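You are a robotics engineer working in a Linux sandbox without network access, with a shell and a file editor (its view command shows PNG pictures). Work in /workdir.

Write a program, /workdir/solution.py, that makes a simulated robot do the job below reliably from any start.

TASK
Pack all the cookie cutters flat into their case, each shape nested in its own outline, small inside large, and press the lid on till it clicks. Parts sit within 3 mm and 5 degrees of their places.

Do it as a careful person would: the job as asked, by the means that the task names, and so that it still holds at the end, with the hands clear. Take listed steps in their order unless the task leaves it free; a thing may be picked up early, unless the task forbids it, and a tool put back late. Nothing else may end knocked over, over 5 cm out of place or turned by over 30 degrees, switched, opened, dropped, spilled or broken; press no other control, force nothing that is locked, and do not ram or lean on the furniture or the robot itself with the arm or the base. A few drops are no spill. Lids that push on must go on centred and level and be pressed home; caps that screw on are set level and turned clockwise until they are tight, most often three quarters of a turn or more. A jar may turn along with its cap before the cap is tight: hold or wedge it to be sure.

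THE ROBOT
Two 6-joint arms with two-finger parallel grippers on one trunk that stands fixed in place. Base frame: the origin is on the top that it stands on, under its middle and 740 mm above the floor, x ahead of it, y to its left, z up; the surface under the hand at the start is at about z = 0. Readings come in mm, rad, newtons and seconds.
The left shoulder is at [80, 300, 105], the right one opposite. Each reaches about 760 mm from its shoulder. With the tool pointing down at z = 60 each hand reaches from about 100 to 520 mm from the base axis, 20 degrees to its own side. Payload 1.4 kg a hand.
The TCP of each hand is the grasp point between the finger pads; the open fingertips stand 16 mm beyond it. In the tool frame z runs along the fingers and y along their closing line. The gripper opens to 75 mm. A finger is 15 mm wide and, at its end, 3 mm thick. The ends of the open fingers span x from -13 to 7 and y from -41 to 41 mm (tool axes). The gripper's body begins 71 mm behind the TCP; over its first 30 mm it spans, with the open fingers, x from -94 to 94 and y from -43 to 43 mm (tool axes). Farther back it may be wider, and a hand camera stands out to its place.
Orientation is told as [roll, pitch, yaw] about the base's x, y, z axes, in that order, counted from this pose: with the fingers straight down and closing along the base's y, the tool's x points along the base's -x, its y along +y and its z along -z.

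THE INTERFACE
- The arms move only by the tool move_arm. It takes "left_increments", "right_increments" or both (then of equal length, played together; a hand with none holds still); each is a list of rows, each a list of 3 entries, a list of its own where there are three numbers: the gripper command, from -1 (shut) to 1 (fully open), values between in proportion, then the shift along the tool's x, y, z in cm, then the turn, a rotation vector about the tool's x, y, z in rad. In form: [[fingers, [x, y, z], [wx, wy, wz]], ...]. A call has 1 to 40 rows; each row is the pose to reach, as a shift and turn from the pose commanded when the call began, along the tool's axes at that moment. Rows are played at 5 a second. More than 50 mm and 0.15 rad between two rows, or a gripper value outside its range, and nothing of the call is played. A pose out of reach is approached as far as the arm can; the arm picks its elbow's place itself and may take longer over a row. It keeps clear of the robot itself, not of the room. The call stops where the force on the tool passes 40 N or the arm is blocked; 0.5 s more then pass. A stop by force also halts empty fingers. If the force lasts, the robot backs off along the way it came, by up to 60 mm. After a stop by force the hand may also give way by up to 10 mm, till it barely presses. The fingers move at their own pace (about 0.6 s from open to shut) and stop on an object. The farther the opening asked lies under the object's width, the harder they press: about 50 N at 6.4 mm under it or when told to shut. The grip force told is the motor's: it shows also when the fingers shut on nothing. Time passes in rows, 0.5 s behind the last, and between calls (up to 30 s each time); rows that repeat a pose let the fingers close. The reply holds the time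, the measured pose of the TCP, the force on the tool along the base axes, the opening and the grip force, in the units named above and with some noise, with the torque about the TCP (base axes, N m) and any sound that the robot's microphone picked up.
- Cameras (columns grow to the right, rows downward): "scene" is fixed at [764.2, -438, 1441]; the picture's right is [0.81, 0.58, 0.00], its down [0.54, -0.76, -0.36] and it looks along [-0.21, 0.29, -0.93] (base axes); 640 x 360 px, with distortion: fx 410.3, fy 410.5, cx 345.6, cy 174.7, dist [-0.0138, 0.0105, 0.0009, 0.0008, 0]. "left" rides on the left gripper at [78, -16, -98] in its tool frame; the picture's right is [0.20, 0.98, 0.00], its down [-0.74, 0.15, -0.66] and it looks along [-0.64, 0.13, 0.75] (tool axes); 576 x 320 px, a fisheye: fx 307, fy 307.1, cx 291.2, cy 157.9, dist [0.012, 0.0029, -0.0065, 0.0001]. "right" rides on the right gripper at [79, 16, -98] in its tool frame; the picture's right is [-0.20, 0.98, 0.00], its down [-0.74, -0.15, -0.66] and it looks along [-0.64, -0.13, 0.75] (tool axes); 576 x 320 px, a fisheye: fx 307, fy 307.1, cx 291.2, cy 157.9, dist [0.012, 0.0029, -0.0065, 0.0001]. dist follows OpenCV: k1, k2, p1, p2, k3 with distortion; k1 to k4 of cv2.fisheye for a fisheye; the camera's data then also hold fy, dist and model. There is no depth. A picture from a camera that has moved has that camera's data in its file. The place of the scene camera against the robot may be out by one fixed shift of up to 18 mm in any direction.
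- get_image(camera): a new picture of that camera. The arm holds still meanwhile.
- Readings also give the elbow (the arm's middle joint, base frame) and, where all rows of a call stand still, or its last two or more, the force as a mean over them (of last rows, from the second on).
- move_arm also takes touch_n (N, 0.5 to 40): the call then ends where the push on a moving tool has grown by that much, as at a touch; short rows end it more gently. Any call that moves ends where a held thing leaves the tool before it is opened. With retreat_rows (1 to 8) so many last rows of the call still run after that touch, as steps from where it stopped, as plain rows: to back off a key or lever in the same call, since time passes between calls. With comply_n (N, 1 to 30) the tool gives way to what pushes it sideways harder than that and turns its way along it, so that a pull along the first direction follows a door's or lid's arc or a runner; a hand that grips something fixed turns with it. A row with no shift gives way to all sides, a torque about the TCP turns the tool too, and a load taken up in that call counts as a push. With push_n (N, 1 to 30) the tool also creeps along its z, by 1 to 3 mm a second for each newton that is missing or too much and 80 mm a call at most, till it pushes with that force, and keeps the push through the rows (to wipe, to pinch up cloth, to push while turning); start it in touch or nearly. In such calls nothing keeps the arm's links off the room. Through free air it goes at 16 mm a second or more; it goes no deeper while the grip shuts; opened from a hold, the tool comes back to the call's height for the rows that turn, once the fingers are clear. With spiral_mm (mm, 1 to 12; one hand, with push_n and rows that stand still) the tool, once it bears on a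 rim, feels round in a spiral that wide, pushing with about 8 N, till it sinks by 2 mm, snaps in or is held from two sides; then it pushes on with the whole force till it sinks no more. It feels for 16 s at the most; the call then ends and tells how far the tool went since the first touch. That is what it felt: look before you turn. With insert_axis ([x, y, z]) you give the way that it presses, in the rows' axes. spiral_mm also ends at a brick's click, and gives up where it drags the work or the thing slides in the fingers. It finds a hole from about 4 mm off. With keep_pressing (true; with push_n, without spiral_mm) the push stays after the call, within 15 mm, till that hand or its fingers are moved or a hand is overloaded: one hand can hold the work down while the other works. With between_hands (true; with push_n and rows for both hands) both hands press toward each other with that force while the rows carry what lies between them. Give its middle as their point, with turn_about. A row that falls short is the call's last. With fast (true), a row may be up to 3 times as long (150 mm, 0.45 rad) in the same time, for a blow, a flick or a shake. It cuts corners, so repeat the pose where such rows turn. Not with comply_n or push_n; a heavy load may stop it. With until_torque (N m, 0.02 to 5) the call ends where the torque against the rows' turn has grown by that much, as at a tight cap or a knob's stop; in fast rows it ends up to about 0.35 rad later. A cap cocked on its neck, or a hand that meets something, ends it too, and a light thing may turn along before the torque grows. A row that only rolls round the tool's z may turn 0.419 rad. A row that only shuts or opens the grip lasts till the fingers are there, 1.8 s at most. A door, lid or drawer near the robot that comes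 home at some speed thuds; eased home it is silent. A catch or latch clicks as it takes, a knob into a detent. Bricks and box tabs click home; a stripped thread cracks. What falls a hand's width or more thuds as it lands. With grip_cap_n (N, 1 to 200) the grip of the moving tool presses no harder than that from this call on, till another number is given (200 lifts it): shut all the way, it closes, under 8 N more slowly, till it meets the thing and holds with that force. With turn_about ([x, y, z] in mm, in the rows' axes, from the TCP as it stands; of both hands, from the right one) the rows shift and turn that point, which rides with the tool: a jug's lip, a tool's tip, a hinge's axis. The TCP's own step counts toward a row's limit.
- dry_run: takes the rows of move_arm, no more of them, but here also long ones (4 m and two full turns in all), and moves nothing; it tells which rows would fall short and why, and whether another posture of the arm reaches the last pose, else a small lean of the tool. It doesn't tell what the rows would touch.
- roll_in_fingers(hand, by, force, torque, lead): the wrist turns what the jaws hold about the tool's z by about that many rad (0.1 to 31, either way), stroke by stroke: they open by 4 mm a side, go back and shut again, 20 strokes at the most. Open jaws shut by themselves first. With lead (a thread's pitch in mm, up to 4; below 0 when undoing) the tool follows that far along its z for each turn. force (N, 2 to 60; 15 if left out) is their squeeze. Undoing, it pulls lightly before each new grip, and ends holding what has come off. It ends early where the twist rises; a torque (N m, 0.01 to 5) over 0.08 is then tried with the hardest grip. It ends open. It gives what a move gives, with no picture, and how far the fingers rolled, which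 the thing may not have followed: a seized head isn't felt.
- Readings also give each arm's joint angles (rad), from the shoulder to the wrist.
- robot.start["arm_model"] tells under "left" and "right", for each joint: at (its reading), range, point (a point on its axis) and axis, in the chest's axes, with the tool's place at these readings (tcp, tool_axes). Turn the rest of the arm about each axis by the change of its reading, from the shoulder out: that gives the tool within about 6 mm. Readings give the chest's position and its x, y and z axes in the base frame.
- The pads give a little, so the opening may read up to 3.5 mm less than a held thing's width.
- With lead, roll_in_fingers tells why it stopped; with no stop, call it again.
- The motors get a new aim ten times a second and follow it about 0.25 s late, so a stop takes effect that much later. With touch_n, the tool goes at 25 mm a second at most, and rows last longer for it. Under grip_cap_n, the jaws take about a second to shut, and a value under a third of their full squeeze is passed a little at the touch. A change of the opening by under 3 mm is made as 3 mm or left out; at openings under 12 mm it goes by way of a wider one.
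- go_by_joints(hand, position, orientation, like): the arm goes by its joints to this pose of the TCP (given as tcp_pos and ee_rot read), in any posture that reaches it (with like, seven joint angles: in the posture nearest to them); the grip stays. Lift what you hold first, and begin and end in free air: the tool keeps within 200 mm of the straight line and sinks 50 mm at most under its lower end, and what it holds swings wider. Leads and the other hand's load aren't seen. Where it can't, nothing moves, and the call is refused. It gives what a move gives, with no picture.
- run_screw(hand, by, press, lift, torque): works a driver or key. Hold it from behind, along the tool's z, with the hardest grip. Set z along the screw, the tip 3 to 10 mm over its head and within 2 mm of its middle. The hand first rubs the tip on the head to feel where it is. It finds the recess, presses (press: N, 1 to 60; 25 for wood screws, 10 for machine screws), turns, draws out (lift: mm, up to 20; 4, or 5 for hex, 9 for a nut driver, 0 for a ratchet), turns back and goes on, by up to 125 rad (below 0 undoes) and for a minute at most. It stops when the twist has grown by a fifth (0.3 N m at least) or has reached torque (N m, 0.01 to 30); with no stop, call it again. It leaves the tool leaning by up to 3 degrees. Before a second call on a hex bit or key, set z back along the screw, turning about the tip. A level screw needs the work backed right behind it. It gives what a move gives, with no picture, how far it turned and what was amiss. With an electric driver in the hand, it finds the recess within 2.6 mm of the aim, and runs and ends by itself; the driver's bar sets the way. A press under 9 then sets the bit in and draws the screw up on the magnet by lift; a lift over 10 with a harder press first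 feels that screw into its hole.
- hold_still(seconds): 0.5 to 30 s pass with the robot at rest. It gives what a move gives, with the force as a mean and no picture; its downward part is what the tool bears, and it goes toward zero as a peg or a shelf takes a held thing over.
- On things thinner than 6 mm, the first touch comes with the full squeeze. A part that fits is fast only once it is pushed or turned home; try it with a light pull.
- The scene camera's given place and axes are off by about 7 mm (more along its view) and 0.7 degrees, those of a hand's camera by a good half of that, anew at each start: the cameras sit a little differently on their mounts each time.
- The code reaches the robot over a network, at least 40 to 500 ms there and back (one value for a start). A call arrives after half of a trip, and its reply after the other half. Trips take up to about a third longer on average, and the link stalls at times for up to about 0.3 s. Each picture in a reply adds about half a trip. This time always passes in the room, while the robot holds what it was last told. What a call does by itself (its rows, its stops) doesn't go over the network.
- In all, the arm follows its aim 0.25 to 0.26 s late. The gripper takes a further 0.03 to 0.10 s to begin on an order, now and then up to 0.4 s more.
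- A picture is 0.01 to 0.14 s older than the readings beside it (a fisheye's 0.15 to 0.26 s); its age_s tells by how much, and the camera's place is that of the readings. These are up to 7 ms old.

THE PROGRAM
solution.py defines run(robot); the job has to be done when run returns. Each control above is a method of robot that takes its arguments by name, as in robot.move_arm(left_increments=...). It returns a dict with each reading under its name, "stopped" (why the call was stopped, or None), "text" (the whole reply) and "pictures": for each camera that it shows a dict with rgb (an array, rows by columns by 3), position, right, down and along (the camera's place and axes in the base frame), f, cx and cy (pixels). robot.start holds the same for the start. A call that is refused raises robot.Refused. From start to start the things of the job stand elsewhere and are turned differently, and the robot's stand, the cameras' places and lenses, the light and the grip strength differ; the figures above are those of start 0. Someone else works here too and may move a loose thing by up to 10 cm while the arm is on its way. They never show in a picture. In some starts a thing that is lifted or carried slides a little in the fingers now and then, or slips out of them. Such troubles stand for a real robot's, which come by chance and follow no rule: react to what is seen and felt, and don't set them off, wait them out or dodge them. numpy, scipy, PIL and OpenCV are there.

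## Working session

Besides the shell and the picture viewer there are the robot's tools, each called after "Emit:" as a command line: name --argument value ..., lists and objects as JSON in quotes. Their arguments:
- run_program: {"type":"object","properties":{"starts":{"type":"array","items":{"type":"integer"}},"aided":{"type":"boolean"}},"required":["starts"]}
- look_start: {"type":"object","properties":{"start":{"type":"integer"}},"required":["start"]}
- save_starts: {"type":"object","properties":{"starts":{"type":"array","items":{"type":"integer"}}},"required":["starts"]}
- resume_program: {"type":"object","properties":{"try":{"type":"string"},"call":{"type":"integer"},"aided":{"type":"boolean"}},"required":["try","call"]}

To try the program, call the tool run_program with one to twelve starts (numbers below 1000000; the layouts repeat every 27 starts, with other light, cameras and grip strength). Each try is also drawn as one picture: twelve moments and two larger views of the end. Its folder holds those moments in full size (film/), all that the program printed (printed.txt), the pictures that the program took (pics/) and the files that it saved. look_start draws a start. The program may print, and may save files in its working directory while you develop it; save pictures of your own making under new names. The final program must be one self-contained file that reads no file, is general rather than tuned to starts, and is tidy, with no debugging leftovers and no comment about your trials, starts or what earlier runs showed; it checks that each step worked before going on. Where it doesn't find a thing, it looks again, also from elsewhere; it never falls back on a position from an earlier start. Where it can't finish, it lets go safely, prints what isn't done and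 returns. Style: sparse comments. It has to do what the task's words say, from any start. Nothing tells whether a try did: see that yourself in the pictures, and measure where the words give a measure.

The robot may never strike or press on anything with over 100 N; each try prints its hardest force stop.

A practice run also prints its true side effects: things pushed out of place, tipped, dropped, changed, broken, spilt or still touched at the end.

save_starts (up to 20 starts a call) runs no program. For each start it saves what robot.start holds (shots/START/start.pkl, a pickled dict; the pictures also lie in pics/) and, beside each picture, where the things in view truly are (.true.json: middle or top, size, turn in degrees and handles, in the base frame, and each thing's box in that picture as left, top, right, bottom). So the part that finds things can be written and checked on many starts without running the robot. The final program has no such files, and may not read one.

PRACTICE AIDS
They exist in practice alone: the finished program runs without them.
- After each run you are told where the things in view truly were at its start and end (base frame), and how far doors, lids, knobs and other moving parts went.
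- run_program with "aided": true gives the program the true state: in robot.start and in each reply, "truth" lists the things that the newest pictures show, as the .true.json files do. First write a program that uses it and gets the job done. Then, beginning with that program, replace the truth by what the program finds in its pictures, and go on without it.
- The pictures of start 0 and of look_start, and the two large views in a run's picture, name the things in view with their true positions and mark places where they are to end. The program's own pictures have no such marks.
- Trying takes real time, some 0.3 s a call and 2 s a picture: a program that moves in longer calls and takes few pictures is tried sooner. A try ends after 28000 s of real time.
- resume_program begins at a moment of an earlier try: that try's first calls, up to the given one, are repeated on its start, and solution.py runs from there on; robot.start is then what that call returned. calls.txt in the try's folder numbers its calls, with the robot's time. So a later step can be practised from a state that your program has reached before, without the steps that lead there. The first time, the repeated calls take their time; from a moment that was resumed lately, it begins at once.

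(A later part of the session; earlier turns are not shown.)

```bash
cd /workdir; cat src/10_head.py src/15_log.py src/40_kin.py src/50_arm.py
```

```text
"""Packs nested cookie cutters into their case and presses the lid on.

Lengths are in mm, angles in rad. Poses are 4x4 matrices.
"""
import functools
import itertools

import cv2
import numpy as np
from scipy.spatial.transform import Rotation

PI = np.pi
UP = np.array([0., 0., 1.])


class Trouble(Exception):
    """A step did not work."""


# ---------------------------------------------------------------- geometry

def pose(p=(0, 0, 0), turn=(0, 0, 0)):
    T = np.eye(4)
    T[:3, :3] = cv2.Rodrigues(np.array(turn, float))[0]
    T[:3, 3] = p
    return T


def flat(x, y, yaw=0., z=0.):
    return pose((x, y, z), (0, 0, yaw))


def inv(T):
    out = np.eye(4)
    out[:3, :3] = T[:3, :3].T
    out[:3, 3] = -T[:3, 3] @ T[:3, :3]
    return out


def apply(T, X):
    return np.asarray(X, float) @ T[:3, :3].T + T[:3, 3]


def turn_of(T):
    return Rotation.from_matrix(T[:3, :3]).as_rotvec()


def twist(T):
    return np.r_[T[:3, 3], turn_of(T)]


def yaw_of(T):
    return np.arctan2(T[1, 0] - T[0, 1], T[0, 0] + T[1, 1])


def tilt_of(T):
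    return np.arccos(np.clip(T[2, 2], -1, 1))


def levelled(T, z=0.):
    return flat(T[0, 3], T[1, 3], yaw_of(T), z)


def raised(T, dz):
    return pose((0, 0, dz)) @ T


def gap(A, B):
    """Distance and angle between two poses."""
    d = twist(inv(A) @ B)
    return norm(d[:3]), norm(d[3:])


def blend(A, B, s):
    T = A @ pose(turn=s * turn_of(inv(A) @ B))
    T[:3, 3] = A[:3, 3] + s * (B[:3, 3] - A[:3, 3])
    return T


def wrap(a, period=2 * PI):
    return (a + period / 2) % period - period / 2


def norm(v):
    return np.linalg.norm(v, axis=-1)


def unit(v):
    return v / (norm(v)[..., None] + 1e-12)


def unit_at(angle):
    return np.array([np.cos(angle), np.sin(angle)])


def dot(a, b):
    return (a * b).sum(-1)


def ramp(v, low, high):
    return np.clip((v - low) / (high - low), 0, 1)


def circle(radius, count=24):
    a = np.arange(count) * 2 * PI / count
    return radius * np.c_[np.cos(a), np.sin(a)]


def square(half):
    return half * np.array([[1., 1], [-1, 1], [-1, -1], [1, -1]])


def dense(P, count):
    """A polygon with that many points on each side."""
    return np.vstack([P + s * (np.roll(P, -1, 0) - P) for s in np.arange(count) / count])


def grown(P, d):
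    """A counter-clockwise polygon with its sides moved outward by d."""
    n = unit(np.roll(P, -1, 0) - P)[:, ::-1] * [1, -1]
    m = np.roll(n, 1, 0)
    return P + d * (n + m) / (1 + dot(n, m))[:, None]


np.set_printoptions(precision=1, suppress=True, linewidth=200)  #D
LINES = []  #D
def log(*a, quiet=False): LINES.append(' '.join(f'{x:.2f}' if isinstance(x, (float, np.floating)) else str(x) for x in a))  #D
# ---------------------------------------------------------------- the arms

SHOULDER, UPPER_ARM, FOREARM, FOREARM_BEND, WRIST = 20., 264., 252.2, .2402, 73.9
TCP = np.array([44.1, 0., 166.3])
DOWN = pose(turn=(0, PI, 0))
BY_BASE, BY_SHOULDER, BY_WRIST = np.eye(6)[[0, 1, 3]]


class Chain:
    """Kinematics of an arm, with the joints of both arms counted like those of the right one."""

    def __init__(self, start, side):
        model = start['arm_model'][side]
        self.base = np.array(start['chest position']) + np.r_[model['point'][0][:2], model['point'][1][2]]
        limits = np.array(model['range'])[[0, 1, 3, 4, 5, 6]] - np.array([0, 0, 0, 0, PI / 2, 0])[:, None]
        if side == 'left':
            limits[0] = -limits[0, ::-1]
        self.low, self.high = limits.T
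        self.low[2] = FOREARM_BEND + .1

    def joints(self, q):
        """Places of the elbow, the wrist's first joint and its middle."""
        a = np.array([q[1], q[1] + q[2] - FOREARM_BEND, q[1] + q[2] + q[3]])
        links = np.array([UPPER_ARM, FOREARM, WRIST])
        r = SHOULDER + np.cumsum(links * np.sin(a))
        return self.base + np.c_[r * np.cos(q[0]), r * np.sin(q[0]), np.cumsum(links * np.cos(a))]

    def loads(self, q):
        """Measures of the weight that hangs on the shoulder, the elbow and the wrist."""
        elbow, wrist, hand = norm((self.joints(q) - self.base)[:, :2]) * np.r_[np.sign(q[1] + .08), 1, 1]
        hand += 55 * np.sin(q[1] + q[2] + q[3])
        return np.array([hand + .8 * wrist + 1.2 * elbow, hand + .8 * wrist - 1.8 * elbow, hand - wrist]) / 1000

    def forward(self, q):
        T = (pose(self.joints(q)[2], (0, 0, q[0])) @ pose(turn=(0, q[1] + q[2] + q[3], 0))
             @ pose(turn=(q[4], 0, 0)) @ pose(turn=(0, 0, q[5])))
        T[:3, 3] += T[:3, :3] @ TCP
        return T

    def inverse(self, T):
        """Joint angles for a pose; the elbow stays just short of straight where it is too far."""
        w = apply(T, -TCP) - self.base
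        swing = np.arctan2(w[1], w[0])
        M = flat(0, 0, -swing)[:3, :3] @ T[:3, :3]
        pitch = np.arctan2(M[0, 2], M[2, 2]) % (2 * PI)
        r, z = np.hypot(*w[:2]) - SHOULDER - WRIST * np.sin(pitch), w[2] - WRIST * np.cos(pitch)
        bend = np.arccos(np.clip((r * r + z * z - UPPER_ARM ** 2 - FOREARM ** 2) / (2 * UPPER_ARM * FOREARM), -1, .989))
        lift = np.arctan2(r, z) - np.arctan2(FOREARM * np.sin(bend), UPPER_ARM + FOREARM * np.cos(bend))
        return np.array([swing, lift, bend + FOREARM_BEND, pitch - lift - bend - FOREARM_BEND,
                         -np.arcsin(np.clip(M[1, 2], -1, 1)), np.arctan2(M[1, 0], M[1, 1])])

    def jacobian(self, q):
        """Shift and turn of the tool, in its own axes, for each joint."""
        back = inv(self.forward(q))
        return np.array([twist(back @ self.forward(q + 1e-5 * e)) for e in np.eye(6)]).T / 1e-5

    def margin(self, q):
        """How far the joints stay from their ends and the elbow from straight."""
        return min((q - self.low).min(), (self.high - q).min(), (q[2] - FOREARM_BEND - .12) / 2)


def read_pose(reply, side):
    T = pose(reply[side + '_tcp_pos'])
    T[:3, :3] = Rotation.from_euler('xyz', reply[side + '_ee_rot']).as_matrix() @ DOWN[:3, :3]
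    return T


class Joints:
    """Drives an arm by its joint angles, allowing for the friction and the play of its gears."""

    PLAY = np.array([2.6, 0, 0, 0, 0, 0]) / 1000
    GAIN = np.array([.6, .8, 1.1, .45, .4, .6])
    SCATTER = np.array([2.5, 3., 2.8, 1.2, 1.5, 2.5]) / 1000
    STIFFNESS = np.array([80, 80, 80, 12, 10, 10]) * 1000

    def __init__(self, robot, side):
        self.robot, self.side, self.chain = robot, side, Chain(robot.start, side)
        self.drag = np.array([[4, 14, 9, 9, 8, 8], [4, 17, 17, 9, 8, 8]]) / 1000
        self.stick = np.array([[5, 22, 14, 10, 13, 15], [5, 29, 21, 11, 13, 15]]) / 1000
        self.opening, self.q, self.heard = 75., np.zeros(6), ''
        self.read(robot.start)
        self.aim, self.sure = self.motor, False

    def read(self, reply):
        q = np.array(reply[self.side + '_joint angles'])[[0, 1, 3, 4, 5, 6]] - [0, 0, 0, 0, PI / 2, 0]
        if self.side == 'left':
            q *= [-1, 1, 1, 1, -1, -1]
        weight = np.array([10, 10, 10, 1500, 1500, 1500])
        J = self.chain.jacobian(q) * weight[:, None]
        miss = twist(inv(self.chain.forward(q)) @ read_pose(reply, self.side)) * weight
        self.motor = q + np.linalg.solve(J.T @ J + 2000 ** 2 * np.eye(6), J.T @ miss)
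        self.q = np.clip(self.q, self.motor - self.PLAY, self.motor + self.PLAY)
        self.width = reply[self.side + '_finger_gap']
        self.heard += ' '.join(line for line in reply.get('text', '').splitlines() if 'heard' in line)
        self.reply = reply

    def balls(self, q):
        """Centres and radii of balls that enclose the arm."""
        hand = apply(self.chain.forward(q), [[-35, 0, -95], [0, 0, 0], [80, 0, -105]])
        line = np.vstack([self.chain.base * [1, 1, 0], self.chain.base, self.chain.joints(q), hand])
        line = np.c_[line, (35, 40, 42, 40, 45, 60, 40, 30)]
        return (line[:-1] + np.linspace(0, 1, 7)[:, None, None] * np.diff(line, axis=0)).reshape(-1, 4)

    def anchor(self):
        """Makes the commanded pose known again, by an absolute order to stay in place."""
        q = np.clip(self.motor, self.chain.low + [.03, .03, .05, .03, .03, .03], self.chain.high - .03)
        T = self.chain.forward(q)
        angles = Rotation.from_matrix((T @ DOWN)[:3, :3]).as_euler('xyz')
        try:
            self.read(self.robot.go_by_joints(hand=self.side, position=T[:3, 3].tolist(), orientation=angles.tolist(),
                                              like=list(self.reply[self.side + '_joint angles'])))
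        except self.robot.Refused:
            log('ANCHOR refused')  #D
            return
        self.aim, self.sure = q, True

    def rows(self, path):
        back, rows, turn = inv(self.chain.forward(self.aim)), [], np.zeros(3)
        for q in path:
            d = twist(back @ self.chain.forward(q))
            turn = min(d[3:], d[3:] - 2 * PI * unit(d[3:]), key=lambda w: norm(w - turn))
            rows.append([self.opening / 37.5 - 1, (d[:3] / 10).tolist(), turn.tolist()])
        return {self.side + '_increments': rows}

    def objection(self, path):
        """What the robot has against a path: None, or 'way', or 'end' if its last pose is at fault."""
        text = self.robot.dry_run(**self.rows(path[::-(len(path) // 38 + 1)][::-1]))['text']
        log('dry', text[:200], quiet=True) if 'short' in text else 0  #D
        return None if 'short' not in text else 'end' if 'no clear posture' in text else 'way'

    def play(self, path, **options):
        """Plays joint angles as rows and tells whether they ran to their end."""
        for k in range(0, len(path), 24):
            part = np.clip(path[k:k + 24], self.chain.low + .002, self.chain.high - .002)
            self.read(self.robot.move_arm(**self.rows(part), **options))
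            self.aim = part[-1]
            if self.reply['stopped'] or 'out of reach' in self.reply['text'] or 'short' in self.reply['text']:
                log('STOP', self.reply['text'].split('_elbow')[-1].replace('\n', ' ')[:400])  #D
                self.aim, self.sure = self.motor, False
                return False
        return True

    def grip(self, opening, **options):
        self.opening = min(opening, 75.)
        self.play([self.aim], **options)

    def spaced(self, path, step, careful=True):
        """The path after its first point, cut into rows of at most step mm."""
        fine = [a + (b - a) * k / 4 for a, b in zip(path, path[1:]) for k in range(4)] + path[-1:]
        poses = [self.chain.forward(q) for q in fine]
        sizes = [max(np.multiply(gap(A, B), (1, 330))) for A, B in zip(poses, poses[1:])]
        # Quick moves of a stretched arm read as a large force.
        sizes = np.maximum(sizes, [np.abs(b - a)[1:3].max() * 300 / max(a[2] - FOREARM_BEND, .15) * careful
                                   for a, b in zip(fine, fine[1:])])
        length = np.r_[0, np.cumsum(sizes) + 1e-6 * np.arange(1, len(fine))]
        marks = np.linspace(0, length[-1], int(length[-1] / step) + 2)[1:]
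        return list(np.array([np.interp(marks, length, column) for column in np.array(fine).T]).T)

    def friction(self, table, way, q):
        """How far an order has to lead each joint that goes that way. The shoulder's friction grows with its load."""
        return way * table[(way < 0).astype(int), range(6)] * [1, 1.25 * self.chain.loads(q)[0] + .25, 1, 1, 1, 1]

    def follow(self, path, step=38., free=True, **options):
        """Runs through joint angles, leading each joint by its friction, which it learns in free air."""
        link, way, legs = self.q, np.zeros(6), [[self.aim]]
        for q in path:
            change = q - link
            if (change * way < -.002)[1:3].any():  # a heavy joint has to arrive before it turns back
                legs.append(legs[-1][-1:])
            way = np.where(np.abs(change) > .002, np.sign(change), way)
            link = np.where(np.abs(change) > .002, q, link)
            legs[-1].append(q + self.friction(self.drag, way, q) + way * self.PLAY)
        self.q = self.q - 10 * way
        done = self.play([q for leg in legs for q in self.spaced(leg, step) + leg[-1:] * 2], **options)
        log('follow', (self.q - path[-1]) * 1000, way.astype(int), quiet=True)  #D
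        if done and free:
            short = (path[-1] - self.q) * way * (np.abs(change) > .008)
            self.drag[(way < 0).astype(int), range(6)] += np.clip(.3 * short, -.003, .003)
        return done

    def pressed(self, q, force):
        """The order that makes the tool bear down with that force where it rests at q."""
        return q - force * self.chain.jacobian(q)[:3].T @ self.chain.forward(q)[2, :3] / self.STIFFNESS

    def nudge(self, change, free=True):
        """Shifts joints by small angles with one pulse just past their static friction."""
        before, sign, way, joint = self.motor, np.sign(change), (change < 0).astype(int), np.arange(6)
        turn = np.where(change != 0, self.q + change + sign * self.PLAY - before, 0)
        push = self.friction(self.stick, sign, before) + turn / self.GAIN
        if not self.play(self.spaced([self.aim, before + push], 46., False) + [before + turn] * 2):
            raise Trouble('the arm was stopped')
        short = (before + turn - self.motor) * sign * free
        log('nudge', turn * 1000, (self.motor - before) * 1000, self.stick[way, joint] * abs(sign) * 1000, quiet=True)  #D
        self.stick[way, joint] = np.clip(self.stick[way, joint] + np.clip(.6 * short / self.GAIN, -.006, .005), 0, .06)

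    def best_nudge(self, J, miss):
        """The joint shifts that best undo a weighted miss, given that each shift scatters."""
        best, least, size = np.zeros(6), dot(miss, miss), dot(J.T, J.T)
        for used in itertools.product((False, True), repeat=6):
            used = np.array(used)
            if used.any():
                A, change = J[:, used], np.zeros(6)
                change[used] = np.linalg.solve(A.T @ A + np.diag(.012 * size[used] + 1), A.T @ miss)
                cost = norm(J @ change - miss) ** 2 + dot(size, used * self.SCATTER ** 2 + .012 * change ** 2)
                if cost < least:
                    best, least = change, cost
        return best


FINGER = np.array([[16, -7.1, 5.5, 2.1], [-15.2, -30, 8, 6.2], [-49.8, -47, 8.3, 20.5], [-63.7, -64, 9.7, 24]])


def finger_solids(side, width):
    """A finger as three wedges, in the tool's frame."""
    cuts = np.array([[[x, side * (width / 2 + .8 + y), z] for x in (back, front) for y in (0, thick)]
                     for z, back, front, thick in FINGER])
    return np.concatenate([cuts[:-1], cuts[1:]], axis=1)


class Arm(Joints):
    """An arm that learns from its camera how its true pose differs from the readings.

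    The state of the Kalman filter: joint offsets (6), sag under load (3), the
    camera's seat (6), and x, y, yaw of the case (3) and of one other thing (3).
    """

    SLOT = {'case': slice(15, 18), 'thing': slice(18, 21)}

    def __init__(self, robot, side):
        super().__init__(robot, side)
        self.state = np.r_[np.zeros(6), .018, -.03, .03, np.zeros(12)]
        self.cover = np.diag(np.r_[.002, [.04] * 5, .012, .025, .03, [4.] * 3, [.007] * 3, [1e3] * 6] ** 2)
        self.seat, self.seated = pose((79, 16 if side == 'right' else -16, -98)), False
        self.last_look = self.q

    def offsets(self, q, state):
        return state[:6] + np.r_[0, state[6:9] * (self.chain.loads(q) - [.6, .35, 0]), 0, 0]

    def tool(self, q=None, state=None):
        q, state = self.q if q is None else q, self.state if state is None else state
        return self.chain.forward(q + self.offsets(q, state))

    def mount(self, state=None):
        state = self.state if state is None else state
        return pose(state[9:12], state[12:15]) @ self.seat

    def camera(self):
        return self.tool() @ self.mount()

    def angles(self, T):
        """The readings at which the tool truly has pose T."""
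        q = self.chain.inverse(T)
        return q - self.offsets(q - self.state[:6], self.state)

    def margin(self, T):
        """How far the joints stay from their ends at pose T, both truly and as they read."""
        return min(self.chain.margin(self.angles(T)), (self.chain.inverse(T)[2] - FOREARM_BEND - .1) / 2)

    def loosen(self):
        """Allows for a change of the joints' offsets, as under a new load."""
        self.cover[:6, :6] += np.diag([.002, .008, .008, .012, .008, .008]) ** 2

    def look(self, empty):
        """A picture of the hand's camera, with the gripper marked as blocking it."""
        view = View(self.robot.get_image(camera=self.side)['pictures'][self.side])
        if not self.seated:
            self.seat, self.seated = inv(read_pose(self.reply, self.side)) @ view.told, True
        moved, self.last_look = np.abs(self.q - self.last_look).sum(), self.q
        self.cover[:12, :12] += np.diag([.002] * 6 + [0] * 3 + [.25] * 3) ** 2 * moved
        if empty and self.width > 12:
            for side in (-1, 1):
                self.find_fingertip(view, finger_solids(side, self.width))
        solids = np.vstack([finger_solids(side, self.width) for side in (-1, 1)])
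        mask = view.paint(apply(inv(self.mount()), solids))
        mask[PALM_ROW + 3:, 100:480] = 1
        view.blocked = cv2.dilate(mask, np.ones((7, 7), np.uint8)).astype(np.float32)
        view.mount, view.slot = self.mount(), (self.width / 2 + 2) * (self.width > 28)
        return view

    def correct(self, predict, noise, gate):
        """One iterated Kalman step; predict gives the miss for a state."""
        state = self.state
        for _ in range(3):
            miss = predict(state)
            J = np.array([predict(state + 1e-5 * e) - miss for e in np.eye(len(state))]).T / 1e-5
            S = J @ self.cover @ J.T + noise(J)
            miss = miss + J @ (self.state - state)
            K = np.linalg.solve(S, J @ self.cover).T
            state = self.state - K @ miss
        if miss @ np.linalg.solve(S, miss) > gate ** 2:
            return False
        self.state, self.cover = state, self.cover - K @ S @ K.T
        return True

    def find_fingertip(self, view, solids):
        """Learns the camera's seat, which changes a little with the posture, from where a fingertip shows."""
        def pixel(state):
            return view.pixel(apply(inv(self.mount(state)), solids[0, :4].mean(0)))

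        tip = pixel(self.state)
        u, v = (tip - [20, 16]).astype(int)
        shape = view.paint(apply(inv(self.mount()), solids), (u, v), (40, 44), 8).astype(np.float32)
        shape = cv2.GaussianBlur(cv2.resize(shape, (40, 44), interpolation=cv2.INTER_AREA), (0, 0), .7)
        window = cv2.GaussianBlur(view.rgb[v - 26:v + 70, u - 26:u + 66].max(2), (0, 0), .7)
        edge, slope = np.dstack(np.gradient(-shape)), np.dstack(np.gradient(window))
        slope /= np.sqrt(cv2.dilate(dot(slope, slope), np.ones((5, 5))) + 9)[..., None]
        score = cv2.matchTemplate(slope, edge, cv2.TM_CCORR) * norm(edge).max() / dot(edge, edge).sum()
        _, best, _, at = cv2.minMaxLoc(cv2.resize(score, None, fx=10, fy=10, interpolation=cv2.INTER_CUBIC))
        seen = tip + (np.array(at) + .5) / 10 - 26.5
        took = best > .92 and self.correct(lambda state: pixel(state) - seen, lambda J: np.eye(2) * .7 ** 2, 4)  #D
        log('tip', best, seen - tip, took, self.state[9:12], quiet=True)  #D
        return  #D
        if best > .92:
            self.correct(lambda state: pixel(state) - seen, lambda J: np.eye(2) * .7 ** 2, 4)

    def place_of(self, slot, state=None):
        return flat(*(self.state if state is None else state)[self.SLOT[slot]])

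    def learn(self, slot, fit, fresh=False):
        """Takes in the sight of a thing that stands flat on the table, and tells where it is."""
        def miss(state):
            return twist(inv(fit.place) @ inv(self.tool(self.q, state) @ self.mount(state)) @ self.place_of(slot, state))

        def noise(J):
            play = J[:, :6] * np.array([3, 1, 1, 1.5, 2, 2]) / 1000
            floor = np.array([.3, .3, .6, .006, .006, .004]) ** 2
            return 3 * np.linalg.inv(fit.information) + np.diag(floor) + play @ play.T

        part = self.SLOT[slot]
        self.cover[part, part] += np.diag([1, 1, .02]) ** 2 * (slot == 'thing')
        if fresh or not self.correct(miss, noise, 6):
            T = self.camera() @ fit.place
            self.state[part] = T[0, 3], T[1, 3], yaw_of(T)
            self.cover[part] = self.cover[:, part] = 0
            self.cover[part, part] = np.diag([100., 100., .3]) ** 2
            self.correct(miss, noise, 6)
        return self.place_of(slot)

    def miss(self, point, goal, q=None):
        """How a frame that rides on the tool lies off a goal, along and about the goal's axes."""
        return twist(inv(goal) @ self.tool(q) @ point)

    def turns_for(self, point, goal, shift):
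        """The turns of the base, the shoulder and the wrist that shift such a frame along the goal's axes."""
        joints = np.array([BY_BASE, BY_SHOULDER, BY_WRIST])
        J = np.array([self.miss(point, goal, self.q + 1e-5 * e) - self.miss(point, goal) for e in joints]).T / 1e-5
        return np.linalg.solve(J[:3], shift) @ joints

    def trim(self, point, goal, tolerance, tries=4):
        """Nudges on till the readings have the frame within the tolerance of the goal."""
        for _ in range(tries):
            now = self.miss(point, goal)
            if norm(now / tolerance) < 1:
                break
            J = np.array([self.miss(point, goal, self.q + 1e-5 * e) - now for e in np.eye(6)]).T / 1e-5
            now[2] = np.clip(now[2], -7, 7)
            change = self.best_nudge(J / np.c_[tolerance], -now / tolerance)
            if not change.any():
                break
            self.nudge(change * min(1, .04 / np.abs(change).max()))

    def shoulder_turn(self, T, drop):
        """The change of the joints that lowers pose T by the shoulder alone."""
        return BY_SHOULDER * drop / (norm(T[:2, 3] - self.chain.base[:2]) - SHOULDER)

    def swung(self, T, rise):
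        return self.tool(self.q - self.shoulder_turn(T, rise)) @ inv(self.tool()) @ T

    def sink(self, point, goal):
        """Brings a frame to the goal's height by the shoulder alone, in short steps, unless the other joints yield."""
        start = self.q
        for attempt in range(5):
            height = self.miss(point, goal)[2]
            yielded = gap(self.tool(np.r_[self.q[0], start[1], self.q[2:]]), self.tool(start))[0]
            if abs(height) < 1.2 or height > 0 and yielded > 1.5:
                break
            self.nudge(self.shoulder_turn(goal, min(height, 4.)), free=attempt == 0)
```

```bash
cd /workdir; cat src/60_table.py src/62_plan.py
```

```text
# ---------------------------------------------------------------- the scene picture

CELL = 3.
GRID = np.stack(np.meshgrid(np.arange(-420, 1020, CELL), np.arange(-900, 900, CELL), indexing='ij'), -1)


def disc(size):
    return cv2.getStructuringElement(cv2.MORPH_ELLIPSE, (int(size / CELL) | 1,) * 2)


def morph(mask, operation, size):
    return cv2.morphologyEx(mask.astype(np.uint8), operation, disc(size)) > 0


def ring_mean(image, inner, outer):
    span = np.arange(-(outer // CELL), outer // CELL + 1) * CELL
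    radius = np.hypot(span, span[:, None])
    kernel = ((radius >= inner) & (radius <= outer)).astype(np.float32)
    return cv2.filter2D(image.astype(np.float32), -1, kernel / kernel.sum())


def blobs(mask):
    count, labels = cv2.connectedComponents(mask.astype(np.uint8))
    return [labels == k for k in range(1, count)]


def cell(xy):
    return tuple(np.moveaxis(np.clip((xy - GRID[0, 0]) / CELL + .5, 0, np.array(GRID.shape[:2]) - 1).astype(int), -1, 0))


class TopView:
    """The scene picture seen from straight above, sorted by colour against the table's own."""

    def __init__(self, view, balls, bases):
        X = apply(inv(view.told), np.dstack([GRID, GRID[..., 0] * 0 + HEIGHT / 2]))
        uv = view.pixel(X)
        shown = view.inside(uv) & (X[..., 2] > 0)
        logs = np.log(cv2.remap(view.rgb, uv.astype(np.float32), None, cv2.INTER_LINEAR) + 10)
        tones = np.dstack([logs[..., 0] - logs[..., 1], logs[..., 1], logs[..., 2] - logs[..., 1]])
        front = shown & (np.abs(GRID - [330, 0]) < [270, 420]).all(-1)
        front &= tones @ [2, 0, 1] < np.percentile(tones[front] @ [2, 0, 1], 55)
        tones -= np.median(tones[front], axis=0)
        plain = shown & (np.abs(tones[..., 0]) < .11) & (np.abs(tones[..., 2]) < .15)
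        main = morph(morph(plain & (tones[..., 0] < .085), cv2.MORPH_OPEN, 30), cv2.MORPH_CLOSE, 110)
        hull = cv2.convexHull(cv2.findNonZero(np.uint8(max(blobs(main), key=np.sum))))
        self.top = cv2.fillConvexPoly(np.zeros(main.shape, np.uint8), hull, 1) > 0
        weight = (plain & self.top).astype(np.float32)[..., None] + 1e-4
        tones -= cv2.blur(tones * weight, (51, 51)) / cv2.blur(weight, (51, 51))[..., None]
        red, light, blue = np.moveaxis(tones * shown[..., None], -1, 0)
        self.bare = shown & self.top & (np.abs(red) < .08) & (np.abs(blue) < .1) & (np.abs(light + .1) < .3)
        self.light, self.in_reach = light, norm(GRID[:, :, None] - bases).min(-1) < 850
        outside = cv2.distanceTransform(np.uint8(~self.top), cv2.DIST_L2, 3) * CELL
        self.overhang = outside * np.where(shown, 1, .3)
        self.inks = {'red': ramp(red, .15, .35) * ramp(blue, -.12, 0) * ramp(red - blue, .05, .15),
                     'yellow': ramp(-blue, .08, .25) * ramp(red, .03, .12),
                     'blue': ramp(blue, .12, .3) * ramp(-red, -.15, -.05),
                     'white': ramp(light + red, .08, .25) * ramp(red, .02, .07) * ramp(blue, -.1, -.02)}
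        self.hidden = np.zeros(main.shape, np.uint8)
        eye = view.told[:3, 3]
        for x, y, z, radius in balls:
            scale = eye[2] / (eye[2] - z)
            at = (eye[:2] + ([x, y] - eye[:2]) * scale - GRID[0, 0]) / CELL
            cv2.circle(self.hidden, (int(at[1]), int(at[0])), int((radius * scale + 10) / CELL), 1, -1)
        self.hidden = (self.hidden > 0) | ~shown
        self.lid = self.find_square(ramp(red, .3, .5), LID_HALF)
        self.case = self.find_square(ramp(light + 2 * red, .12, .3) * ramp(-red, -.55, -.4), CASE_HALF)

    def find_square(self, ink, half):
        """The pose of the square of that size that the ink fills best, and how well it does."""
        ink = np.where(self.hidden, .3, ink * self.top).astype(np.float32)
        span = np.arange(-54, 55) * CELL
        local, best = np.stack(np.meshgrid(span, span, indexing='ij'), -1), (None, 0.)
        for yaw in np.arange(0, PI / 2, PI / 48):
            size = np.abs(local @ flat(0, 0, yaw)[:2, :2]).max(-1) - half
            inside, outside = size < 0, (size >= 0) & (size < 18)
            score = cv2.filter2D(ink, -1, np.float32(inside / inside.sum() - .6 * outside / outside.sum()))
            if score.max() > best[1]:
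                best = flat(*GRID.reshape(-1, 2)[score.argmax()], yaw), score.max()
        return best

    def cutters(self, covered):
        """Level and place of each coloured ring outside the covered area."""
        free = morph(self.top, cv2.MORPH_ERODE, 50) & self.in_reach & ~covered & ~self.hidden
        around, found = ring_mean(self.bare, 40, 52), []
        for level, colour in enumerate(COLOURS):
            ink = self.inks[colour] * ~covered
            score = ring_mean(ink, 0, 36 - 4 * level) - ring_mean(ink, 42 - 4 * level, 54 - 4 * level)
            score = cv2.GaussianBlur(score, (0, 0), 2)
            ok = free & (score > .13) & (score == cv2.dilate(score, disc(80))) & (around > .3)
            if colour == 'white':
                ok &= (around > .6) & (ring_mean(self.light, 14, 21) > ring_mean(self.light, 0, 8) + .1)
            found += [(level, xy) for xy in GRID[ok] if all(norm(xy - other) > 40 for _, other in found)]
        return found


# ---------------------------------------------------------------- what stands where

POLE = np.array([[15 - .28 * z, 0, z, 42 if z < 50 else 31] for z in range(0, 900, 20)])
PAD = pose((-2, 0, 12))
GRIP_HEIGHT = 14.


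def hand_pose(x, y, z, yaw, tilt, roll=0.):
    """The tool with the middle of its pads at x, y, z, its fingers leaning toward the yaw."""
    return flat(x, y, yaw, z) @ pose(turn=(0, -tilt, 0)) @ flat(0, 0, roll) @ DOWN @ inv(PAD)


@functools.lru_cache(None)
def spans(shape, level):
    """Where the pads can go on a cutter's outside, closing along y, and the width there."""
    P = dense(outline_of(shape, level), 40)
    middle, first, count = {'star': (0, 0, 10), 'heart': (-2.55, PI / 4, 4),
                            'round': (0, 0, 24), 'square': (0, 0, 4)}[shape]
    found = []
    for yaw in first + np.arange(count) * 2 * PI / count:
        T = flat(0, middle, yaw)
        x, y = ((P - T[:2, 3]) @ T[:2, :2]).T
        y = y[np.abs(x) < 7.5]
        found.append((T @ flat(0, (y.max() + y.min()) / 2), y.max() - y.min()))
    return found


@functools.lru_cache(None)
def bites(shape, level):
    """Where the pads can go on one wall, closing along x from its outside in, and its thickness under them."""
    P, found = outline_of(shape, level), []
    edges, inward = np.roll(P, -1, 0) - P, grown(P, -1) - P
    long = norm(edges) > 22
    for at, way in zip(np.r_[P, (P + edges / 2)[long]], np.r_[inward, edges[long, ::-1] * [-1, 1]]):
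        T = flat(*at, np.arctan2(way[1], way[0]))
        x, y = ((np.r_[dense(P, 40), dense(grown(P, -WALL), 40)] - at) @ T[:2, :2]).T
        x = x[(np.abs(y) < 6.6) & (x < 15)]
        if np.ptp(x) < 6.5:
            found.append((T @ flat(x.min(), 0), np.ptp(x)))
    return found


@functools.lru_cache(None)
def hand_points(side, width):
    """Points on the hand in the tool's frame, each with the room that it wants."""
    rows = []
    for z in (16, 11, 6, 0, -7, -15, -26, -38, -50, -64):
        back, front, thick = (np.interp(-z, -FINGER[:, 0], FINGER[:, k]) for k in (1, 2, 3))
        rows += [(x, way * (width / 2 + y), z, 2.5 + max(-z, 0) / 16)
                 for x in np.linspace(back, front, 3 + (z < -20) * 2) for y in (0, thick + .8) for way in (-1, 1)]
    rows += [(x, y, z, 6) for x in np.linspace(-94, 15, 7) for y in np.linspace(-43, 43, 5) for z in (-71, -101)
             if abs(y) > 40 or x in (-94, 15)]
    aside = 17.5 if side == 'right' else -17.5
    return np.array(rows + [(86, aside, -107, 23), (55, aside / 2, -115, 18), (-44, 0, -130, 45), (-44, 0, -166, 45)])


class Grip:
    """A way to take a thing: its pose in the tool's frame before and after the fingers shut.

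    The tool comes down at an offset, back, from the first of these. For a far cutter,
    foot is the place on its wall that the lower fingertip then creeps up to.
    """

    def __init__(self, cost, before, width, opening, after=None, back=np.eye(4), foot=None):
        self.cost, self.width, self.opening, self.back, self.foot = cost, width, min(opening, 75.), back, foot
        self.open, self.shut = before, before if after is None else after


def best_first(grips):
    return sorted((grip for grip in grips if grip.cost < np.inf), key=lambda grip: grip.cost)[:30]


class Cutter:
    """A cutter; its shape is known once a hand's camera has seen it."""

    def __init__(self, level, place, shape=None):
        self.level, self.place, self.shape, self.faulty = level, place, shape, False

    @property
    def body(self):
        return cutter_body(self.shape, self.level)

    @property
    def outline(self):
        return outline_of(self.shape, self.level)

    @property
    def radius(self):
        return norm(self.outline).max() if self.shape else 39 - 4.5 * self.level

    def __str__(self):
        return f'{SIZES[self.level]} {self.shape or COLOURS[self.level]} cutter'


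class Lid:
    shape, radius = 'lid', LID_HALF * 2 ** .5
    outline = dense(square(LID_HALF), 8)

    def __init__(self, place):
        self.place, self.body = place, lid_body()

    def __str__(self):
        return 'lid'


class Table:
    """The things on the table. Packed cutters are told in the case's frame, from the innermost on."""

    def __init__(self):
        self.case = self.lid = self.top = None
        self.loose, self.nests = [], {shape: [] for shape in POCKETS}
        self.shifts, self.trust, self.empty_spots = [], {'case': .35, 'lid': .35}, []

    def shift(self):
        """What is to be added to places in the scene picture."""
        return np.median(self.shifts, axis=0) if self.shifts else np.zeros(2)

    def covers(self, xy, margin=0.):
        covered = np.zeros(xy.shape[:-1], bool)
        for place, half in ((self.lid, LID_HALF), (self.case, CASE_HALF)):
            if place is not None:
                covered |= np.abs((xy - place[:2, 3]) @ place[:2, :2]).max(-1) < half + margin
        return covered

    def update(self, top):
        """Takes in a scene picture; what it hides stays as it was."""
        self.top, shift = top, self.shift()
        for name, (place, share) in (('lid', top.lid), ('case', top.case)):
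            known = getattr(self, name)
            if share > self.trust[name]:
                self.trust[name], place = min(share, .68), flat(*shift) @ place
                if known is None:
                    setattr(self, name, place)
                elif norm((place - known)[:2, 3]) > 28:
                    log('scene moves', name, share, place[:2, 3], known[:2, 3])  #D
                    setattr(self, name, flat(*place[:2, 3], yaw_of(known) + wrap(yaw_of(place) - yaw_of(known), PI / 2)))
        spots = [(level, xy + shift) for level, xy in top.cutters(self.covers(GRID + shift, 12))]
        empty, kept = morph(top.bare, cv2.MORPH_ERODE, 30) & ~top.hidden, []
        for cutter in self.loose:
            at = cutter.place[:2, 3]
            same = [spot for spot in spots if spot[0] == cutter.level and norm(spot[1] - at) < 32]
            if same and not cutter.shape:
                cutter.place = flat(*same[0][1])
            spots = [spot for spot in spots if all(spot is not other for other in same)]
            if same or not empty[cell(at - shift)]:
                kept.append(cutter)
        self.loose = kept + [Cutter(level, flat(*xy)) for level, xy in spots
                             if not any(c.level == level and norm(c.place[:2, 3] - xy) < 25 for c in self.empty_spots)]

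    def add(self, thing, place):
        thing.place = place
        if thing.shape == 'lid':
            self.lid = place
        else:
            self.loose.append(thing)

    def remove(self, thing):
        if thing.shape == 'lid':
            self.lid = None
        else:
            self.loose.remove(thing)

    def missing(self, level):
        """The shapes of that size that are still to be packed."""
        return [shape for shape, nest in self.nests.items()
                if (level < 3 or shape == 'round') and all(cutter.level != level for cutter in nest)]

    def due(self, cutter):
        """Whether all the smaller ones of its shape are well packed."""
        return not (any(cutter.shape in self.missing(level) for level in range(cutter.level + 1, 4))
                    or any(inner.faulty for inner in self.nests[cutter.shape]))

    def unpack(self, shape):
        """Counts the outermost cutter of a nest as loose again."""
        cutter = self.nests[shape].pop()
        cutter.faulty = False
        self.add(cutter, self.case @ cutter.place)
        return cutter

    def seat(self, shape, turns=0):
        return flat(*POCKETS[shape], turns * 2 * PI / SYMMETRY[shape], CASE_FLOOR)

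    def under(self, cutter, place):
        """The cutter and what it surrounds at that place."""
        inside = [c for c in self.loose if c.level > cutter.level and norm((c.place - place)[:2, 3]) < 8]
        in_pocket = norm((place - self.case @ self.seat(cutter.shape))[:2, 3]) < 8
        return [cutter] + inside + [cutter.shape] * int(in_pocket)

    def room(self, X, skip=()):
        """How far points stay from the table and from the things on it."""
        z = X[:, 2]
        discs = [(*c.place[:2, 3], c.radius, c.place[2, 3] + HEIGHT) for c in self.loose if c not in skip]
        discs += [(*(self.case @ nest[-1].place)[:2, 3], nest[-1].radius, CASE_FLOOR + HEIGHT)
                  for shape, nest in self.nests.items() if nest and shape not in skip]
        room = z + 1000 * ('table' in skip)
        if 'case' not in skip:
            out = np.abs(apply(inv(self.case), X)[:, :2]).max(1) - CASE_HALF
            room = np.min([room, np.maximum(np.abs(out + 1.5) - 1.5, z - CASE_RIM), np.maximum(out, z - CASE_RIDGE + 2)], 0)
        if self.lid is not None and 'lid' not in skip:
            out = np.abs(apply(inv(self.lid), X)[:, :2]).max(1) - LID_HALF
            room = np.minimum(room, np.maximum(out, z - self.lid[2, 3] - LID_TOP))
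            if 'knob' not in skip:
                discs.append((*self.lid[:2, 3], KNOB_RADIUS, self.lid[2, 3] + KNOB_TOP))
        if discs:
            x, y, radius, top = np.array(discs).T
            room = np.minimum(room, np.maximum(np.hypot(X[:, :1] - x, X[:, 1:2] - y) - radius, X[:, 2:] - top).min(1))
        return room


class Planner:
    """Rates poses of the working arm and finds ways between them."""

    TRAVEL_HEIGHT = 52.

    def __init__(self, arm, idle, table):
        self.arm, self.idle, self.table = arm, idle, table
        self.shunned = []
        self.carry()

    def carry(self, grasp=np.eye(4), outline=np.zeros((0, 2))):
        self.load = np.c_[apply(grasp, np.c_[outline, outline[:, 0] * 0]), outline[:, 0] * 0 + 5]

    def polar(self, xy):
        d = xy - self.arm.chain.base[:2]
        return np.arctan2(d[1], d[0]), norm(d)

    def points(self, T, width):
        P = np.vstack([hand_points(self.arm.side, round(width)), self.load])
        return apply(T, P[:, :3]), P[:, 3]

    def clear_of_robot(self, q, X, want):
        """How far the arm stays from the pole, the other arm and its own foot."""
        tall = np.vstack([POLE, self.idle.balls(self.idle.q)])
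        P = np.vstack([np.c_[X, want][want > 4], self.arm.balls(q).reshape(7, 7, 4)[:, 2:4].reshape(-1, 4)])
        tall = tall[norm(tall[:, :3] - X[0]) < 480]
        room = (norm(P[:, None, :3] - tall[:, :3]) - P[:, 3:] - tall[:, 3]).min(initial=99)
        off = X - self.arm.chain.base * [1, 1, 0]
        column = np.maximum(norm(off[:, :2]) - 45, X[:, 2] - 150)
        plate = np.maximum((np.abs(off[:, :2]) - [36, 100]).max(1), X[:, 2] - 20)
        return min(room, (np.minimum(column, plate) - want).min())

    def rate(self, T, width, skip=(), least=.04):
        """The cost of a pose of the tool: infinite where it is out of reach or the hand would touch something."""
        margin = self.arm.margin(T)
        if margin < least:
            return np.inf
        q, (X, want) = self.arm.angles(T), self.points(T, width)
        hand = slice(len(X) - len(self.load))
        room = min((self.table.room(X[hand], skip) - want[hand]).min(), self.clear_of_robot(q, X, want))
        if room < 0:
            return np.inf
        stretch = ramp(FOREARM_BEND - q[2], -.7, -.2)
        failures = sum(norm(T[:3, 3] - S[:3, 3]) < 25 and gap(T, S)[1] < .35 for S in self.shunned)
        return 2 * ramp(-margin, -.25, 0) ** 2 + 3 * stretch ** 2 + 2 / (1 + room) + self.overhang(X) / 20 + 2 * failures

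    def rate_fine(self, T, width, skip):
        """The cost of a pose for fine work, which a stretched elbow spoils."""
        return self.rate(T, width, skip) + 3 * ramp(-self.arm.angles(T)[2], -1.4, -.9)

    def overhang(self, X):
        """How far points stand out beyond the table's edge, where there may be a wall."""
        return self.table.top.overhang[cell(X[:, :2] - self.table.shift())].max()

    def lifted(self, q, rise):
        """Straight up. A stretched elbow stays as it is, and the hand leans a little instead."""
        chain, goal = self.arm.chain, raised(self.arm.tool(q), rise)
        if q[2] > FOREARM_BEND + .9:
            up = self.arm.angles(goal)
            if chain.margin(up) > .03:
                return up
        up = q.copy()
        for _ in range(2):
            miss = (inv(self.arm.tool(up)) @ goal)[:3, 3]
            up[[1, 3]] += np.linalg.lstsq(chain.jacobian(up)[:3, [1, 3]], miss, rcond=None)[0]
            up[3] = min(up[3], chain.high[3] - .02)
        return up

    def lowest(self, q):
        X, want = self.points(self.arm.tool(q), self.arm.width)
        return (X[:, 2] - np.maximum(want - 6, 0)).min()

    def climb(self, q):
        rise = self.TRAVEL_HEIGHT - self.lowest(q)
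        return [q] + [self.lifted(q, h) for h in np.linspace(0, rise, int(rise / 12) + 2)[1:]] if rise > 2 else [q]

    def across(self, stops):
        """Joint angles that pass through the stops and stay level between them."""
        for a, b in zip(stops, stops[1:]):
            low = self.lowest(a), self.lowest(b)
            for s in np.linspace(0, 1, int(np.abs(b - a).max() / .1) + 2)[1:]:
                q = a + s * (b - a)
                yield self.lifted(q, low[0] + s * (low[1] - low[0]) - self.lowest(q)) if s < 1 else q

    def routes(self, start, goal):
        """Clear ways up, across and down; those that keep over the table come first."""
        up, down, spare = self.climb(start), self.climb(goal)[::-1], []
        allowed = 10 + max(self.overhang(self.points(self.arm.tool(q), 75)[0]) for q in (start, goal))
        for between in itertools.chain([[]], self.detours(up[-1], down[0])):
            path, overhang = [], 0
            for q in self.across([up[-1]] + between + [down[0]]):
                X, want = self.points(self.arm.tool(q), 75)
                path.append(q)
                overhang = max(overhang, self.overhang(X))
                if self.arm.chain.margin(q) < 0 or self.clear_of_robot(q, X, want) < 0:
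                    break
            else:
                if overhang < allowed:
                    yield up[1:] + path + down[1:]
                else:
                    spare.append((overhang, up[1:] + path + down[1:]))
        yield from (path for _, path in sorted(spare, key=lambda way: way[0]))

    def detours(self, a, b):
        """Stops for ways that keep nearer to the arm's foot or farther from it. A lid goes edge first, and tilted."""
        base, rolls, tilts = self.arm.chain.base[:2], (0, 1.5, -1.5), (0,)
        if len(self.load) == len(Lid.outline):
            x, y = (self.load[1] - self.load[0])[:2]
            rolls, tilts = wrap(np.arctan2(y, x), PI / 2) + np.array([0, 1, -1]) * PI / 2, (0, .3, .55)
        for tilt, z, radius, roll in itertools.product(tilts, (85, 130, 180, 250), (240, 160, 145, 130, 330), rolls):
            stops = [self.arm.angles(hand_pose(*base + radius * unit_at(q[0]), z, q[0], tilt, roll)) for q in (a, b)]
            if self.arm.chain.margin(stops[0]) > 0 and self.lowest(stops[0]) > self.TRAVEL_HEIGHT - 8:
                yield stops

    def viewpoints(self, target, rolls=(0, .8, -.8, 1.6, -1.6), heights=(70, 105, 150, 200)):
        """Poses from which the camera has a point in open view, the better ones first."""
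        swing, found = self.polar(target[:2])[0], []
        for roll, tilt, z, gaze in itertools.product(rolls, (0, .25, .5, .75, .95, -.3), heights, (.47, .62)):
            T = hand_pose(0, 0, z, swing, tilt, roll)
            eye, ray = apply(T, self.arm.seat[:3, 3]), T[:3, :3] @ [-np.sin(gaze), 0, np.cos(gaze)]
            distance = (target[2] - eye[2]) / ray[2]
            T[:2, 3] += (target - eye - distance * ray)[:2]
            if 0 < distance < 350:
                found.append(((distance / 150) ** 2 + 2 * max(np.arccos(-ray[2]) - .5, 0) + .4 * abs(roll) + .7 * abs(tilt), T))
        found = [(cost + self.rate(T, 75), T) for cost, T in found]
        return [T for cost, T in sorted(found, key=lambda f: f[0]) if cost < np.inf]

    def picks(self, cutter, place):
        """Grips across a cutter, the best first. Those that do not suit its pocket cost over 50."""
        tilts = np.array([-.6, -.45, -.3, -.15, 0, .15, .3, .42, .54, .64, .72, .79])

        def costs(rate, at):
            skip = self.table.under(cutter, at)
            return np.array([[rate(at @ T @ hand_pose(0, 0, GRIP_HEIGHT, 0, tilt), min(width + 14, 75), skip)
                              for tilt in tilts] for T, width in spans(cutter.shape, cutter.level)])

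        pick = costs(self.rate, place) + 2 * np.abs(tilts)
        put = costs(self.rate_fine, self.table.case @ self.table.seat(cutter.shape))
        put += np.where(np.abs(tilts + .02) < .45, 3 * np.abs(tilts + .1), np.inf)
        kinds = len(put) // SYMMETRY[cutter.shape]
        cost = pick + np.minimum([put[k % kinds::kinds].min(0) for k in range(len(put))], 50)
        found = []
        for k, j in np.argwhere(np.isfinite(cost)):
            T, width = spans(cutter.shape, cutter.level)[k]
            found.append(Grip(cost[k, j], inv(T @ hand_pose(0, 0, GRIP_HEIGHT, 0, tilts[j])), width, width + 16))
        return best_first(found)

    def pinches(self, cutter):
        """Grips on one wall: from above, or for a far cutter with one finger over the other, which tips it up."""
        place, found = raised(cutter.place, max(-cutter.place[2, 3], 0)), []
        swing, skip = self.polar(place[:2, 3])[0], self.table.under(cutter, place)
        for (wall, thick), side in itertools.product(bites(cutter.shape, cutter.level), (-1, 1)):
            T = wall @ hand_pose(thick / 2, 0, GRIP_HEIGHT + 2, side * PI / 2, 0)
            cost = self.rate(place @ T, 14, skip) + thick / 2 - (place @ T)[2, 3] / 10
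            found.append(Grip(cost, inv(T), thick, 14))
            if abs(wrap(yaw_of(place @ wall) - swing)) > .9:
                continue
            for tilt, roll in itertools.product(np.arange(.78, 1.26, .04), (0, .25)):
                sin, cos, height = np.sin(tilt), np.cos(tilt), 2.5 + 6 * roll
                depth = (HEIGHT - height) * cos - thick * sin
                opening = (HEIGHT - height) * sin + (thick + 8) * cos + 2.5
                T = pose(turn=(0, -tilt, 0)) @ DOWN @ flat(0, 0, side * (PI / 2 - roll))
                tips = apply(T, [(-1, way * opening / 2, 16) for way in (-1, 1)])
                foot, T = wall @ pose(height * UP), pose(-tips[tips[:, 2].argmin()]) @ T
                q = self.arm.angles(place @ foot @ T)
                cost = self.rate(raised(place @ foot @ T, 5), opening, skip) + 80 / np.clip(depth, 1, 10)
                cost += 2 * tilt + 6 * roll + abs(q[5] - self.arm.q[5]) / 2 + 200 * max(.62 - q[2], 0)
                shut = wall @ pose((thick / 2, 0, HEIGHT + 16 - depth)) @ DOWN @ flat(0, 0, side * PI / 2)
                back = inv(T) @ pose((-8, 0, 6), (0, .04, 0)) @ T
                found.append(Grip(cost, inv(foot @ T), thick, opening, inv(shut), back, foot))
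        return best_first(found)

    def knob_grips(self, place):
        swing, found = self.polar(place[:2, 3])[0] - yaw_of(place), []
        for roll, tilt in itertools.product(np.arange(-5, 6) * .3, (0, .15, .3, .42, .52, .62, .72, .8)):
            T = hand_pose(0, 0, KNOB_FOOT + 3, swing + roll, tilt) @ pose((0, 0, 8 - 4 * tilt))
            cost = self.rate(place @ T, 60, ['knob'], .07) + 4 * tilt + .3 * abs(roll)
            found.append(Grip(cost, inv(T), 2 * KNOB_RADIUS, 60))
        return best_first(found)

    def knob_pinches(self, place):
        """Grips on the rim of a far knob, with one finger over it and the other under it, up against the stem."""
        (swing, reach), found = self.polar(place[:2, 3]), []
        # A far lid gets the benefit of the doubt until it is seen from close by.
        hoped = pose(np.r_[-7 * ramp(reach, 700, 760) * unit_at(swing), max(-place[2, 3], 0)]) @ place
        for tilt, side, turn, short in itertools.product((1.28, 1.32), (-1, 1), (0, .12, .24), (3, 7, 11)):
            T = (flat(0, 0, swing - yaw_of(place) - side * turn) @ pose((-short, 0, KNOB_FOOT + 4), (0, -tilt, 0))
                 @ DOWN @ flat(0, 0, side * PI / 2, -16))
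            cost = self.rate(hoped @ T, 26, ['lid'], .025) + tilt + turn + short / 2
            found.append(Grip(cost, inv(T), 15, 26, back=pose(-32 * UP)))
        return best_first(found)

    def lane(self, place, grip, home):
        """Poses of the tool that slide the pinched lid toward home, or None."""
        base, (swing, reach), found = self.arm.chain.base[:2], self.polar(place[:2, 3]), []
        outline = np.c_[Lid.outline, np.zeros(len(Lid.outline))]
        least = min(self.table.room(apply(place, outline), ['lid', 'table']).min() - 2, 14)
        allowed = self.overhang(apply(place, outline)) + 5
        for turn, radius in itertools.product(np.arange(-15, 16) * .06, np.arange(reach - 30, 450, -25)):
            places = [flat(*base + (reach + s * s * (radius - reach)) * unit_at(swing + s * turn), yaw_of(place) + s * turn)
                      for s in np.linspace(0, 1, 15)[1:]]
            swept, left = np.vstack([apply(T, outline) for T in places]), norm(places[-1][:2, 3] - home)
            room = self.table.room(swept, ['lid', 'table']).min()
            if room > least and self.overhang(swept) < allowed and left < norm(place[:2, 3] - home) - 20:
                found.append((60 / max(room, 5) + abs(turn) + max(left, 490) / 25 + 3 * (left > 630), places))
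        for _, places in sorted(found, key=lambda f: f[0]):
            poses = [T @ inv(grip.shut) for T in places]
            if all(self.rate(T, grip.width, ['lid'], 0) < np.inf for T in poses):
                return poses
        return None
```

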